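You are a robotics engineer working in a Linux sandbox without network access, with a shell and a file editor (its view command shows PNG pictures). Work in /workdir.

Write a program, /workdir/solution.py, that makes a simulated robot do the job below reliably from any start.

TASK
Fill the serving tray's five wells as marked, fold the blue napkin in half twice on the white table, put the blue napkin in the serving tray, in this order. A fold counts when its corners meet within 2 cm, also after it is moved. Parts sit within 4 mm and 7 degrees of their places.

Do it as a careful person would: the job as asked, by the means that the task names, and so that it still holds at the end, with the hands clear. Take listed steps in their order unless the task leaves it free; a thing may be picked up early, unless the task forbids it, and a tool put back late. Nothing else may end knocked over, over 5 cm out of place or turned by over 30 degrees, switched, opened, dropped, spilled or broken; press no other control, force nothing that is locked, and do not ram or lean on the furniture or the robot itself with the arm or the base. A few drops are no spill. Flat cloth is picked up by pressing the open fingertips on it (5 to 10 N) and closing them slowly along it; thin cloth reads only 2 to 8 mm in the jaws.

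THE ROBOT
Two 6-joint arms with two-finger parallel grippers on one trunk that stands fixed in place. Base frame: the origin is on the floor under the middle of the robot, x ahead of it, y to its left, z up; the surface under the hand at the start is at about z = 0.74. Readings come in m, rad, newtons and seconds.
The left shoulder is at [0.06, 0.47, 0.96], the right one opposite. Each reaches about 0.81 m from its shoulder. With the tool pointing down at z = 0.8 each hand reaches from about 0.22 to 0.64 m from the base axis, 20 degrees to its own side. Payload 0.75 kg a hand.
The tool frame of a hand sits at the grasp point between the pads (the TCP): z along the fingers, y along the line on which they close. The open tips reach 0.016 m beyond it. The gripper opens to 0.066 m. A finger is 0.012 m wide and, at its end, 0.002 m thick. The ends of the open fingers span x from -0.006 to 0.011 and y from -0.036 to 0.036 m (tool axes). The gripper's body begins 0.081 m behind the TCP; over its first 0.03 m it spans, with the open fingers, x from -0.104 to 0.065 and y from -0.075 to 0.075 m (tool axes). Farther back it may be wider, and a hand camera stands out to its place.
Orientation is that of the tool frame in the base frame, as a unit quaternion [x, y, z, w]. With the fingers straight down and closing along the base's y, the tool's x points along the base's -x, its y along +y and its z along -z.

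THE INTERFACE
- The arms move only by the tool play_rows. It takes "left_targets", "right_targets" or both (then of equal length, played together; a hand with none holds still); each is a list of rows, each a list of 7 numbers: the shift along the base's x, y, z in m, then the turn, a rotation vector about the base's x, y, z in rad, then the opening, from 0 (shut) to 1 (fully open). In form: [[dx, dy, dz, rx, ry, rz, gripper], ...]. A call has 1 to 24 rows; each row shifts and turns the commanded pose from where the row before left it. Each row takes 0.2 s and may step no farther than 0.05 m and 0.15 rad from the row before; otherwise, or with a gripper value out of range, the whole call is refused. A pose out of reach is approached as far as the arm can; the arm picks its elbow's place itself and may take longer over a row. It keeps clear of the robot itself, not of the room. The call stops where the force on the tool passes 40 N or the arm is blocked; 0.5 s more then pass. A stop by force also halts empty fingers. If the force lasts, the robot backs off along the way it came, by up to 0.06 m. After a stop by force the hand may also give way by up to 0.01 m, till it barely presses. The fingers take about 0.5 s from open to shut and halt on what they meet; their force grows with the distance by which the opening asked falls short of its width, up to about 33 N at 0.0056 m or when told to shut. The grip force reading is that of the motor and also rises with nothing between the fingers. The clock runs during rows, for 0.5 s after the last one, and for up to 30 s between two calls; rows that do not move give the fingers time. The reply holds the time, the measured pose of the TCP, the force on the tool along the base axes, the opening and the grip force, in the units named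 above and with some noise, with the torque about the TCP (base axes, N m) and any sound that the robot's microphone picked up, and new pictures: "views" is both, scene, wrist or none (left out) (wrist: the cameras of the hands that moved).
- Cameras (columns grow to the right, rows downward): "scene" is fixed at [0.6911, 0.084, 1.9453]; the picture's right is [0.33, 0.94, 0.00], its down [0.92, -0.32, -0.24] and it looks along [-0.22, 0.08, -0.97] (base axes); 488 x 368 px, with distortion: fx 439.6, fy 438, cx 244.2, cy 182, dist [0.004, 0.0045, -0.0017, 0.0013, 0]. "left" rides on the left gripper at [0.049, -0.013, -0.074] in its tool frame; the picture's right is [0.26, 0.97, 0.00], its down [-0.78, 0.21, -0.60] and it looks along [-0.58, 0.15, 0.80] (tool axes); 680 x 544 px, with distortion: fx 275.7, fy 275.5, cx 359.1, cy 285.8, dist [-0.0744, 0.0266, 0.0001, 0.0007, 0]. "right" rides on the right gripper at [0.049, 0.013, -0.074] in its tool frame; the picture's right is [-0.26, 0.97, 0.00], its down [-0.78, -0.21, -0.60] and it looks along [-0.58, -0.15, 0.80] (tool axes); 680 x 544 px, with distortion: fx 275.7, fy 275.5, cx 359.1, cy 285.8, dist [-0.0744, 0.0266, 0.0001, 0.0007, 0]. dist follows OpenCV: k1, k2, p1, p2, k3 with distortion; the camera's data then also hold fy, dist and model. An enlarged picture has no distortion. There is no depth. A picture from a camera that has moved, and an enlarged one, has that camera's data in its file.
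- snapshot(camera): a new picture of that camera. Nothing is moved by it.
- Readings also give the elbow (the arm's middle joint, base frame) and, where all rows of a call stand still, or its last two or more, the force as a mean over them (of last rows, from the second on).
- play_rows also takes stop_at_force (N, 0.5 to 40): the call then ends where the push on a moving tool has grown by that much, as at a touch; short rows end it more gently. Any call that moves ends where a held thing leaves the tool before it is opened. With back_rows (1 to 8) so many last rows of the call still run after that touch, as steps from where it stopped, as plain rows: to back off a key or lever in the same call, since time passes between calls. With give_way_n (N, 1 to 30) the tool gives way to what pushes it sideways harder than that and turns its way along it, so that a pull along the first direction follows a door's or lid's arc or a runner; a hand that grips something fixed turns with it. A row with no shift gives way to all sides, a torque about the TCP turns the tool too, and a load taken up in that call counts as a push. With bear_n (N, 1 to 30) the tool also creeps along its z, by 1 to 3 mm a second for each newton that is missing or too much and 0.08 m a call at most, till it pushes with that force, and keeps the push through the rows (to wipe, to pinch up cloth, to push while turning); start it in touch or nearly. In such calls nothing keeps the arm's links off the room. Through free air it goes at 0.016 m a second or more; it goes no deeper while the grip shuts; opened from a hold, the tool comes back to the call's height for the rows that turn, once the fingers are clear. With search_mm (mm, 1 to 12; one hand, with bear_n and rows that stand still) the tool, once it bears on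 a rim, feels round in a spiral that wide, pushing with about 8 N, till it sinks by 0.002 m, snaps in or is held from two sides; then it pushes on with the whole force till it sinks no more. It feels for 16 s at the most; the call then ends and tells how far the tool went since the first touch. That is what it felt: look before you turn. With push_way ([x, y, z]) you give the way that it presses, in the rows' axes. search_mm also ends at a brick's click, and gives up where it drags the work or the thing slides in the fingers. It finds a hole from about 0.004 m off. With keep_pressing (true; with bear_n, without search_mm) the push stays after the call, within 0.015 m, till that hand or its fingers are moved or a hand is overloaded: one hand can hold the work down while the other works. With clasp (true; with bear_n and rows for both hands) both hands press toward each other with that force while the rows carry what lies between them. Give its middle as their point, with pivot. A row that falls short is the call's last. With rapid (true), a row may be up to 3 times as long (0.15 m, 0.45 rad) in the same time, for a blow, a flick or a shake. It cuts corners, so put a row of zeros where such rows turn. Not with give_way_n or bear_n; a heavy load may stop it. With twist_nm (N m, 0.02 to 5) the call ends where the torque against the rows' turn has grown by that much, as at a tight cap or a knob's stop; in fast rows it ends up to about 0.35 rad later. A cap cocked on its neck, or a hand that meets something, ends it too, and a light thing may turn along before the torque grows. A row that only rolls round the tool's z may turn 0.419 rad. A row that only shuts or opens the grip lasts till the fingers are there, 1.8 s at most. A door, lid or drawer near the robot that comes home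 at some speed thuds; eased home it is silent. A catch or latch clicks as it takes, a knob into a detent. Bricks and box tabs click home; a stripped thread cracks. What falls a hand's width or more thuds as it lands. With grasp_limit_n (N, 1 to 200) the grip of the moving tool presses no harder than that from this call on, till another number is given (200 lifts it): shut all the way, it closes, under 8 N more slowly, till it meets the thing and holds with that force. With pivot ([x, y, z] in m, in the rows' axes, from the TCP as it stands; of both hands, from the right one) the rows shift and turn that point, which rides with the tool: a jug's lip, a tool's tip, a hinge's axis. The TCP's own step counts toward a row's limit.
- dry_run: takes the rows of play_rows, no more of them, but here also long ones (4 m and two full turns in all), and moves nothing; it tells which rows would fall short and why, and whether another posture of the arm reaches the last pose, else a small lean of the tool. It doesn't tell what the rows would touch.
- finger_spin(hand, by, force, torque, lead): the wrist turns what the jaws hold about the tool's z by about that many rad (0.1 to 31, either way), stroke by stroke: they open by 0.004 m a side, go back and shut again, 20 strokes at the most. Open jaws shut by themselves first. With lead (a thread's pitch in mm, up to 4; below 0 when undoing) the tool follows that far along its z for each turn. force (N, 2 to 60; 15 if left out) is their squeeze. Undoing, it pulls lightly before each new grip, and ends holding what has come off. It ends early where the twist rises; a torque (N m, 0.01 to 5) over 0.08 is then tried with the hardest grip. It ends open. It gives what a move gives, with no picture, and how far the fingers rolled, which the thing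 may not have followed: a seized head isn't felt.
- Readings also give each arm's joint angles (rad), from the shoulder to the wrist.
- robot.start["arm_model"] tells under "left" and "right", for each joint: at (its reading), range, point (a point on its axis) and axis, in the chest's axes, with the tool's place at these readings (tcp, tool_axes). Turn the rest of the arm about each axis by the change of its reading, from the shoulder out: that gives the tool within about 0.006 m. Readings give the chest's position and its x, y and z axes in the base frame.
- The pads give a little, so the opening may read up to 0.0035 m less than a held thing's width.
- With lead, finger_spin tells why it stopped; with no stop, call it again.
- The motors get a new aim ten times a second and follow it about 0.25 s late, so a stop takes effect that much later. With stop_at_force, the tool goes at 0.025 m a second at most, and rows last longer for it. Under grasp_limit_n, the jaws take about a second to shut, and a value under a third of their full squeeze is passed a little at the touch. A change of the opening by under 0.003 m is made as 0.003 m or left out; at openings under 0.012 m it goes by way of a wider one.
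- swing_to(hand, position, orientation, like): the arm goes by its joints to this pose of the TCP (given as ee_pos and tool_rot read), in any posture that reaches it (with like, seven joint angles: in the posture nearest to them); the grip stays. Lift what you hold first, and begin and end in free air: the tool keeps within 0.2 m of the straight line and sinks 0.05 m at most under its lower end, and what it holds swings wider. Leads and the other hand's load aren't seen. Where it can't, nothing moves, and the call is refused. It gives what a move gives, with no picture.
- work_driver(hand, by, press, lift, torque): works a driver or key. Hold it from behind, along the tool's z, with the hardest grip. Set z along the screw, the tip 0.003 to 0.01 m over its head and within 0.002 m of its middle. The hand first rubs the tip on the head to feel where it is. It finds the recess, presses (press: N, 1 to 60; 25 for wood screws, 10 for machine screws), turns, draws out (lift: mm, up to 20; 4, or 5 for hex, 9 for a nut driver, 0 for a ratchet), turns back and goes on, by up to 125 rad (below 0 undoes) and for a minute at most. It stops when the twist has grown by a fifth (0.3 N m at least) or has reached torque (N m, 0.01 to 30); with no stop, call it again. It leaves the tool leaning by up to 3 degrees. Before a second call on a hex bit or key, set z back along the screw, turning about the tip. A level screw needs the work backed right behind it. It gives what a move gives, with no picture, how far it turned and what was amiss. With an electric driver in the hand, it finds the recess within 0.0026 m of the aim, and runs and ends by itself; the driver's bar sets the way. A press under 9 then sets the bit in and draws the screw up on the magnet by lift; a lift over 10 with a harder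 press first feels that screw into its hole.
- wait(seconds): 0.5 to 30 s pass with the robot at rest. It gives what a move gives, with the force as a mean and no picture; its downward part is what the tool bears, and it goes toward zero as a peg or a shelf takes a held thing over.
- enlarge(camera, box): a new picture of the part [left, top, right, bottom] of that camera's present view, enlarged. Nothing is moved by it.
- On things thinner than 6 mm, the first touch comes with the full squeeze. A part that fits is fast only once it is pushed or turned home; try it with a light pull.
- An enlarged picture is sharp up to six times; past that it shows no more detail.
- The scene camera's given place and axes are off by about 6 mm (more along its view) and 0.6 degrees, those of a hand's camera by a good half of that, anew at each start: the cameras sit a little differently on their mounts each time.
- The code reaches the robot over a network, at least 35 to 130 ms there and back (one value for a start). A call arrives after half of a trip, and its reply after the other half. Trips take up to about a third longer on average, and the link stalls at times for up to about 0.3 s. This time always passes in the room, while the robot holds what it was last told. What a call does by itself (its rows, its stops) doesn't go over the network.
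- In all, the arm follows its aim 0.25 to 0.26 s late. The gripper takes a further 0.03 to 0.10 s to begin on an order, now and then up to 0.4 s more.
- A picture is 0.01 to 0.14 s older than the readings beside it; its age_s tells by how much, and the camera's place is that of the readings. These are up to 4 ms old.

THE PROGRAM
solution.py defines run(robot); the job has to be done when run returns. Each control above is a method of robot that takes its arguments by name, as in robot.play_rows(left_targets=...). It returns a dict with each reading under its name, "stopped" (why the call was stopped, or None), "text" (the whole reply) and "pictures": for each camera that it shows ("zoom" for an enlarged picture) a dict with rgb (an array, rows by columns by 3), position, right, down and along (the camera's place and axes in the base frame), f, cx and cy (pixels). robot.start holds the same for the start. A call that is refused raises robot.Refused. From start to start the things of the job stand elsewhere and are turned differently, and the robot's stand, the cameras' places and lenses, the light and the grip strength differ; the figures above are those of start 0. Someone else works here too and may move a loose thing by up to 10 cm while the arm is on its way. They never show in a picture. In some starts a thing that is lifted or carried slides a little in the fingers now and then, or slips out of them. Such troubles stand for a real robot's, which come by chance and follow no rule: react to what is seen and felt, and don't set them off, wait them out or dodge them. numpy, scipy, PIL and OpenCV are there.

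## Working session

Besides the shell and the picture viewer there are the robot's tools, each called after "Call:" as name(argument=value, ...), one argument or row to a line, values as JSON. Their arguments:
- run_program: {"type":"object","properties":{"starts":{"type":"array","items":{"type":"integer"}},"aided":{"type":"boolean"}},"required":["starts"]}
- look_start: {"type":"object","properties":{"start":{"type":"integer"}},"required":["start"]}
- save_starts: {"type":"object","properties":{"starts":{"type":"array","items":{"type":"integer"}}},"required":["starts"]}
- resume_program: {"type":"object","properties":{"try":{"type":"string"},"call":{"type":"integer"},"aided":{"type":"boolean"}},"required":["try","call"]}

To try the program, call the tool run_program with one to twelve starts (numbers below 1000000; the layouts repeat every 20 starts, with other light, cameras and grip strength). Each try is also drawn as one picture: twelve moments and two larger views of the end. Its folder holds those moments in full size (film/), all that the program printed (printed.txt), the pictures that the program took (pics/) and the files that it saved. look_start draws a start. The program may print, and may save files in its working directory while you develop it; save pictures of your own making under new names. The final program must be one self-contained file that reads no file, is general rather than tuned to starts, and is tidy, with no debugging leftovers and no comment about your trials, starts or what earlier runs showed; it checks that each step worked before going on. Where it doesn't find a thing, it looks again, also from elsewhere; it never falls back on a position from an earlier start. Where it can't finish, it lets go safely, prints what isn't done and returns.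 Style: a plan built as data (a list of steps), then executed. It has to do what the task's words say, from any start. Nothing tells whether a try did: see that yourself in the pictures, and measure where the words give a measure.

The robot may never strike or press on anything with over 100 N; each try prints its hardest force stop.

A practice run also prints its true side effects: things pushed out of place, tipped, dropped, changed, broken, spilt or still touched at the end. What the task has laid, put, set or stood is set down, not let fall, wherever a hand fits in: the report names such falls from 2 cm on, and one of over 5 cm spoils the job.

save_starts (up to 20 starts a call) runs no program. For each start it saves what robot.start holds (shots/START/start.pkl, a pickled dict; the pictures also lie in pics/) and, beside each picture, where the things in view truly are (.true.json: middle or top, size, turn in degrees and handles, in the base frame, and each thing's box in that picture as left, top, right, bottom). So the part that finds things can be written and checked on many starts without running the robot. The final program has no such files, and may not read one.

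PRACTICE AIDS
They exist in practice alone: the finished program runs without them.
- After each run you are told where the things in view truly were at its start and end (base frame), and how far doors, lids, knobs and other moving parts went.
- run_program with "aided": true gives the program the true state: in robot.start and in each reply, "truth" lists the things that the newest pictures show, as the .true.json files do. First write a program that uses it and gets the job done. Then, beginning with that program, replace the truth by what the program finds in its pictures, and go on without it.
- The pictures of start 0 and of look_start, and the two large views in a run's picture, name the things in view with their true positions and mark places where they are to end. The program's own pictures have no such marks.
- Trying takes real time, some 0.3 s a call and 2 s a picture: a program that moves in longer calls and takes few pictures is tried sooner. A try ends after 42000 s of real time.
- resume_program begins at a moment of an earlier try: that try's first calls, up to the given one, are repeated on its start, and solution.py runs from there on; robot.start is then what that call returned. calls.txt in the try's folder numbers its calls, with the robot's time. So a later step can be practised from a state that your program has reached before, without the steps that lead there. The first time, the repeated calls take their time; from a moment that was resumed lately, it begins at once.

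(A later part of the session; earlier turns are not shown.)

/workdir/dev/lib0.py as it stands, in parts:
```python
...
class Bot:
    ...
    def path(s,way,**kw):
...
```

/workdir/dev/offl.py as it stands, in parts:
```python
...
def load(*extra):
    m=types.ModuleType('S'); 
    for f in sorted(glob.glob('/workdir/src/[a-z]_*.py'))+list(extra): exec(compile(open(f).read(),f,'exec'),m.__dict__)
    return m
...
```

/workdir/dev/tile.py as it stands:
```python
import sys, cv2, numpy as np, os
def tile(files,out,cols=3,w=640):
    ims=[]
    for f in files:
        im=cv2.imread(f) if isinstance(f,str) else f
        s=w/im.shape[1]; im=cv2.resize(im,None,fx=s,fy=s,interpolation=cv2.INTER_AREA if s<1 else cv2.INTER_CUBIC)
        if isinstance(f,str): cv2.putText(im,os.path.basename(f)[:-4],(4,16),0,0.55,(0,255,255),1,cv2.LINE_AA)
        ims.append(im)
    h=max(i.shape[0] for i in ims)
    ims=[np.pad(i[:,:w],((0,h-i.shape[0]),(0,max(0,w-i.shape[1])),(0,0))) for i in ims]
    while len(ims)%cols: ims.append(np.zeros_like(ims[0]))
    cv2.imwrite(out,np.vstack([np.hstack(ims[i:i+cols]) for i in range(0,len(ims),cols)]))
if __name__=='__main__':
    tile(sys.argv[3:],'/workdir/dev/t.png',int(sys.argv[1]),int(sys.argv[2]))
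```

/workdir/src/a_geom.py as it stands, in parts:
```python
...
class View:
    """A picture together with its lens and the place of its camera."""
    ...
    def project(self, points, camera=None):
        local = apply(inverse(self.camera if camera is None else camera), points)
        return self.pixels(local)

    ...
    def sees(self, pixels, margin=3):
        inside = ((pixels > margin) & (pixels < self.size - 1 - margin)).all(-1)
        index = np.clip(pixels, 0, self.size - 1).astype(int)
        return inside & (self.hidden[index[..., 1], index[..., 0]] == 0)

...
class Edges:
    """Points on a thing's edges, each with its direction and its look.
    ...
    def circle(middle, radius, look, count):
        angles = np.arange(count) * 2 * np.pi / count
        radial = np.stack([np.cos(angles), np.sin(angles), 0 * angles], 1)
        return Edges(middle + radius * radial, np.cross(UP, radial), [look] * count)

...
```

View /workdir/dev/t.png

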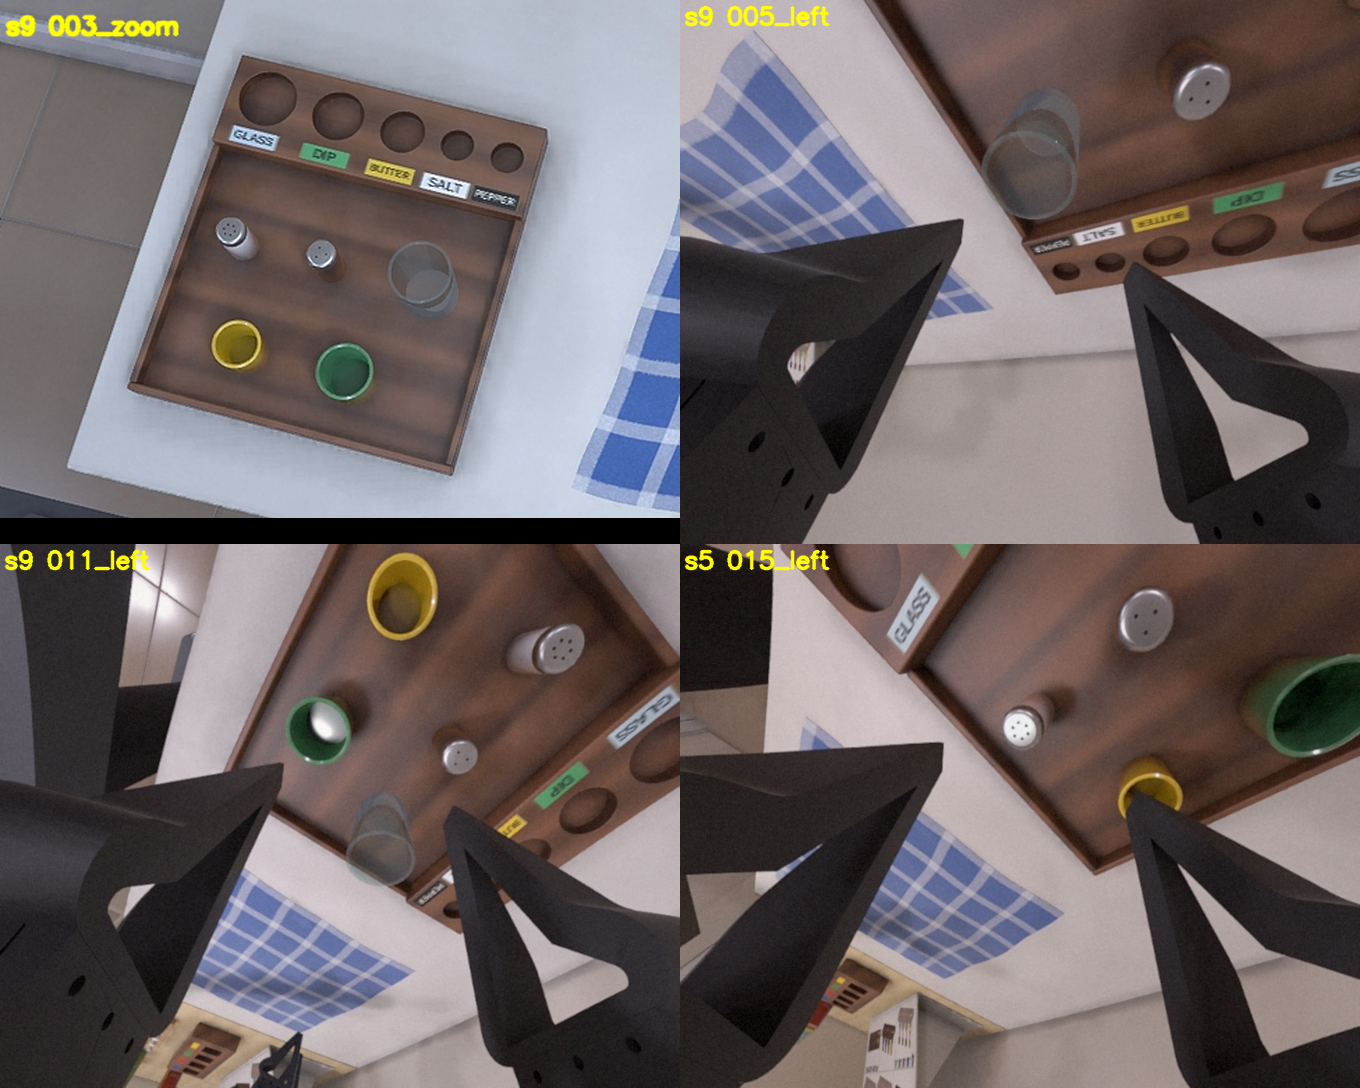

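```bash
cd /workdir && cat > dev/t24.py <<'E'
import sys; sys.path.insert(0,'dev')
import numpy as np, offl, pickle, cv2
from tile import tile
S=offl.load()
P,out=pickle.load(open('dev/trayfits.pkl','rb'))
PARTS=[('glass',(0.085,-0.010),.028,.0255,.08),('dip',(0.04,-0.105),.025,.0225,.046),('butter',(-0.06,-0.105),.0215,.019,.042),('salt',(-0.095,-0.01),.0135,.0135,.055),('pepper',(-0.01,-0.01),.0135,.0135,.055)]
ims=[]
for name,xy,rt,rb,h in PARTS:
    c=[]
    for s,r,cam,W in out:
        v=S.View(r['pictures']['left']); v.camera=cam
        top=S.Edges.circle([*xy,0.006+h],rt,[0]*4,24).points; bot=S.Edges.circle([*xy,0.006],rb,[0]*4,24).points
        u=v.project(np.r_[top,bot])
        if v.sees(u).all() and u[:,1].max()<300: c.append((-np.ptp(u,axis=0).prod(),s,v,u))
    c.sort(key=lambda t:t[0])
    for _,s,v,u in c[:8:2]:
        m=(u.min(0)+u.max(0))/2; half=np.ptp(u,axis=0).max()/2+8; k=150/half
        im=cv2.warpAffine(v.rgb,np.array([[k,0,150-k*m[0]],[0,k,150-k*m[1]]]),(300,300),flags=cv2.INTER_CUBIC)
        im=np.clip((np.maximum(im,0)/255)**0.7*290,0,255).astype(np.uint8)[:,:,::-1].copy()
        for p in (u-m)*k+150: cv2.circle(im,(int(p[0]*16),int(p[1]*16)),16,(0,0,255),-1,cv2.LINE_AA,4)
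        ims.append(im)
    while len(ims)%4: ims.append(ims[-1]*0)
tile([ims[4*j+i] for i in range(4) for j in range(5)],'dev/t.png',5,300)
E
python3 dev/t24.py
```

```text
(no output)
```

View /workdir/dev/t.png

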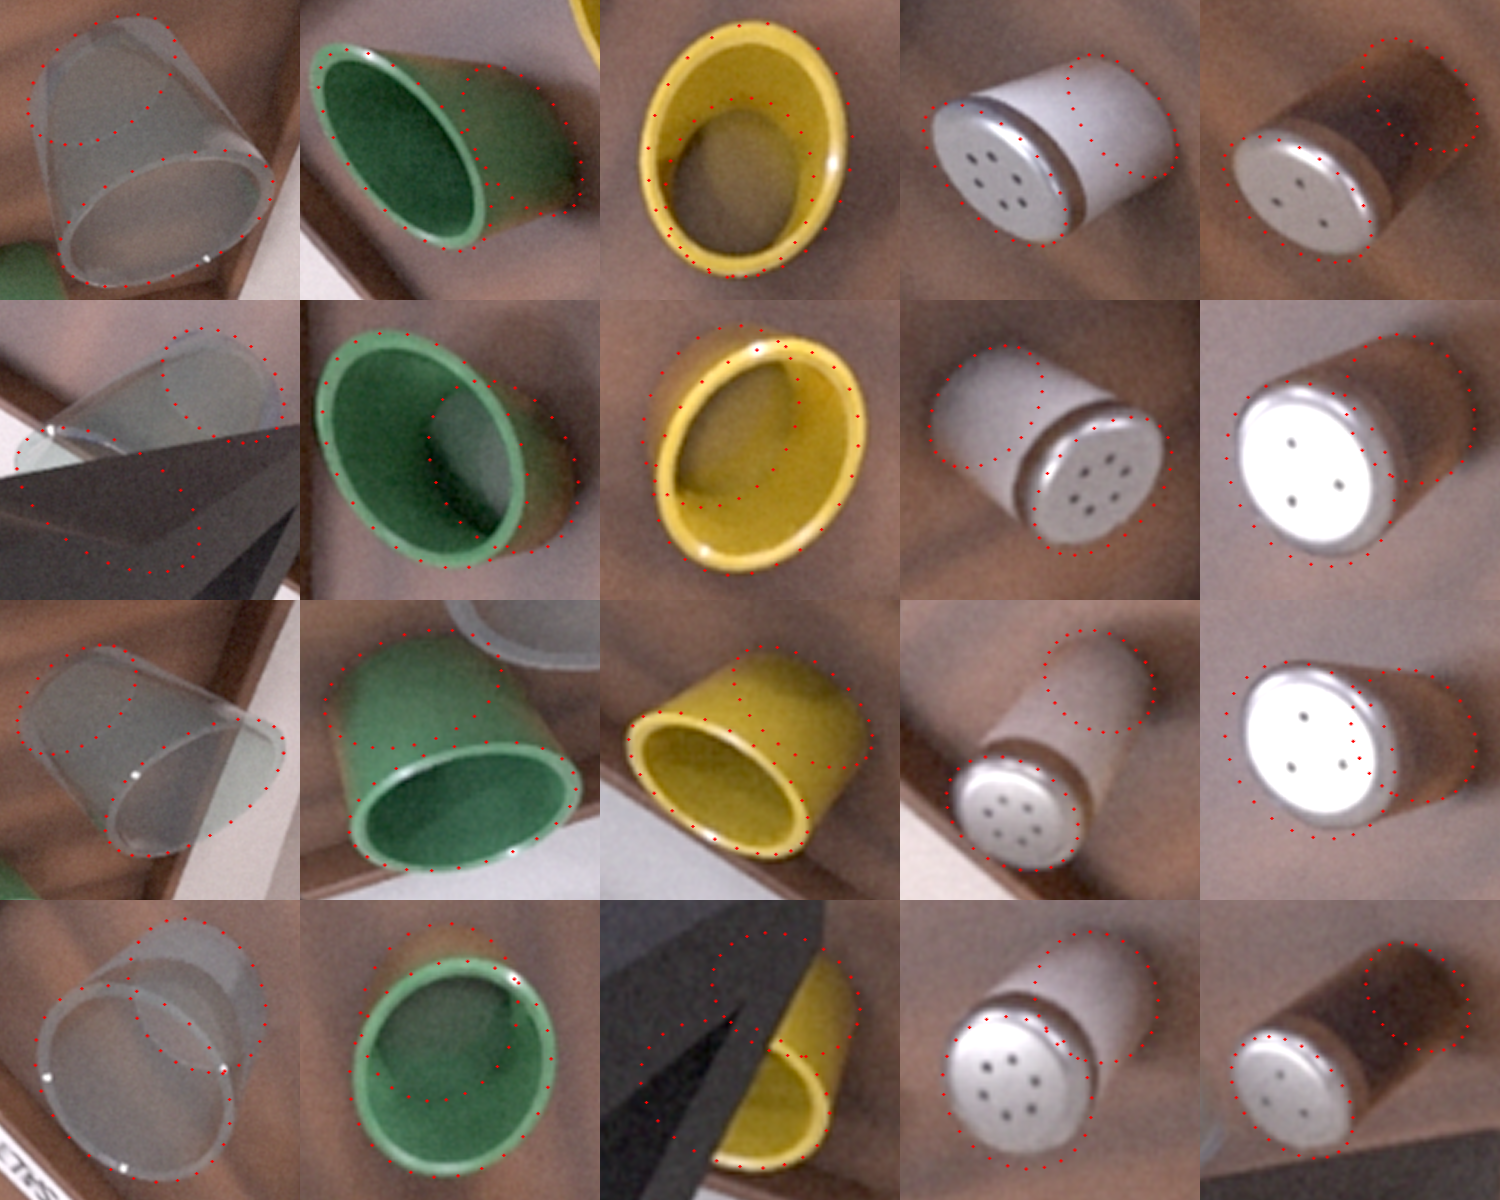

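```bash
cd /workdir && cat dev/t23.py; tail -22 dev/t22.py; sed -n 1,12p runs/025_start9/log.txt | cut -c1-260; grep -h "out of" runs/02[345]*/log.txt | head -3 | cut -c1-400
```

```text
import pickle, numpy as np; np.set_printoptions(precision=2,suppress=True,linewidth=220)
from scipy.optimize import least_squares
ALL=pickle.load(open('dev/play.pkl','rb'))
def res(seq,p):
    q=seq[0][1].copy(); out=[]; raw=[]
    for way,ang,g,gw,J in seq:
        sag=np.array([0,p[0]*-gw[1]+p[1],p[2]*-gw[2]+p[3],0,p[4]*-g[4]+p[12],0]); d=np.array([p[5],p[6]+p[7]*-gw[1],p[8],p[9],p[10],p[11]])
        for c in way: q=np.clip(q,c+sag-d,c+sag+d)
        out.append(J@np.radians(q-ang)); raw.append(J@np.radians(way[-1]-ang)); q=ang.copy()
    w=np.r_[[1e3]*3,[57.3]*3]; return np.array(out)[1:]*w,np.array(raw)[1:]*w
W=np.r_[1,1,1,3,3,3]
r=least_squares(lambda p:np.concatenate([(res(s,p)[0]*W).ravel() for s in ALL.values()]),[2,0,1,0,1,.27,.1,1.4,.6,.14,.17,.34,0]); print(r.x)
for k,s in ALL.items():
    e,raw=res(s,r.x); print(k,'mean',e.mean(0),'std',e.std(0),'raw',raw.mean(0)[:3],raw.std(0)[:3],'lag1',np.array([np.corrcoef(e[1:,i],e[:-1,i])[0,1] for i in range(3)]))
        for row in k[h+'_targets']: cmd=S.nudged(cmd,np.array(row[:6])); way.append(a.angles_for(cmd)+corr)
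        J=a.kinematics(a.angles)[1]; way=np.array(way); way+=a.angles+np.linalg.solve(J,S.gap(a.reading,cmd))-way[-1]
        fr=np.eye(4); 
        # gravity-like levers: height gained by tcp / wrist per joint
        w=S.apply(a.reading,a.wrist); Jw=J[:3]+np.cross(J[3:].T,w-a.reading[:3,3]).T
        seq.append((np.degrees(way),np.degrees(a.angles),J[2],Jw[2],J))
    return seq
def predict(seq,j,p):
    q=seq[0][1][j]; out=[]
    for way,ang,g,gw,J in seq:
        sag=p[1]+p[2]*g[j]+(p[3]*gw[j] if j in(1,2) else 0); d=p[0]+p[4]*abs(g[j])
        for c in way[:,j]: q=np.clip(q,c+sag-d,c+sag+d)
        out.append(q-ang[j]); q=ang[j]
    return np.array(out)[1:]
ALL={(s,h):data(s,h) for s in (1,2,3,5) for h in S.HANDS}
import pickle; pickle.dump(ALL,open('dev/play.pkl','wb'))
for j in range(6):
    print('joint',j)
    for key,seq in ALL.items():
        r=least_squares(lambda p:predict(seq,j,[p[0],p[1],0,0,0]),[0.4,0]); raw=np.array([x[1][j]-x[0][-1,j] for x in seq])
        print('  ',key,r.x,'rms',r.fun.std().round(3),'raw',raw.mean().round(2),raw.std().round(2))
    r=least_squares(lambda p:np.r_[np.concatenate([predict(seq,j,p) for seq in ALL.values()]),0.1*p[2:]],[0.4,0,0,0,0]); print('   all',r.x,r.fun.std().round(3))
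VARIANT {'inset': 0.024, 'beta': 0, 'x': 0.364, 'y': 0.045, 'first': -42, 'cross': 0, 'pin': 'none', 'opening': 0.055, 'lean': 57, 'from': 0.045, 'depth': 0.021, 'advance': 0.004, 'plough': 50, 'grip': 74, 'rise': 0.005, 'slide': 0.008, 'flip_x': 0.47, 'flip_y
[1] t=3.3 (13) | l [ 242.1  558.9 1004.5] F[5.3 1.4 1.2] T[12. -2.  7.] w66.0 | r [ 241.5 -497.4 1011.4] F[ 4.  -0.7  0.6] T[ 8. -8. -9.] w66.0 
    NAPKIN start [[293, 95, 741], [264, -267, 741], [623, -302, 741], [651, 60, 741]] 0.742 1.0 d03 d12 d01 d23 d02 d13 360 361 363 363 516 507
    seen [ 460.7 -107.7] -5.9 [375.6 370.3] 0.99 36
    truth map residual [ 0.1  0.9  0.4 -0.8 -0.2  0.4 -0.2 -0.5]
[3] t=8.6 (41) | l [468.   50.3 832.7] F[-9.   9.3  1.4] T[ 5. 12.  5.] w47.1 | r [ 440.5 -269.7  842.8] F[-7.3 -2.5  0. ] T[ 0. -6. -4.] w48.0 
    bearings left 491 0.98 1.1 [  0.6  -0.6   1.4 -10.5  -1.9 -45. ]
    bearings right 513 0.99 1.2 [ -1.3   3.3  -0.   -3.8 -20.9  45.4]
[4] t=11.4 (52) | l [466.3  52.6 765.6] F[-5.6  6.1  2. ] T[ 5.  4. -7.] w47.1 | r [ 437.4 -272.8  776.4] F[-6.8 -3.6  3.1] T[3. 6. 1.] w48.0 
    settle left [ 1.4 -4.9  4.2] [ 0.1 -1.5  0.1]
    settle right [ 4.8  2.9 -7.2] [-0.5 -2.4  0.4]
[5] t=13.0 (67) | l [465.4  48.5 767.4] F[-9.   9.5  2. ] T[-1.  6. -5.] w47.1 | r [ 441.7 -269.8  769. ] F[-6.6 -2.6  2.8] T[ 3. 12.  4.] w48.0 
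[29] t=67.0 (843) | r [ 476.3 -269.4  793.3] F[0.2 1.4 3.2] T[-13.  -9.  14.] w2.3 right hand out of reach, approached as far as the arm can: row 10 (row 10: joint 6 at its end (1 is at the shoulder); short by 0.007 m and 0.017 rad) 
[30] t=67.7 (855) | r [ 475.4 -270.3  790.8] F[1.  1.9 3.6] T[-28.  -4.  42.] w2.3 right hand out of reach, approached as far as the arm can: row 1 (row 1: joint 6 at its end (1 is at the shoulder); short by 0.03 m and 0.07 rad) 
[31] t=68.9 (882) | r [ 474.  -285.6  785.2] F[ 4.3  4.5 -1.7] T[-24.  -3.  43.] w35.7 right hand out of reach, approached as far as the arm can: row 3 (row 3: joint 6 at its end (1 is at the shoulder); short by 0.008 m and 0.017 rad) 
```

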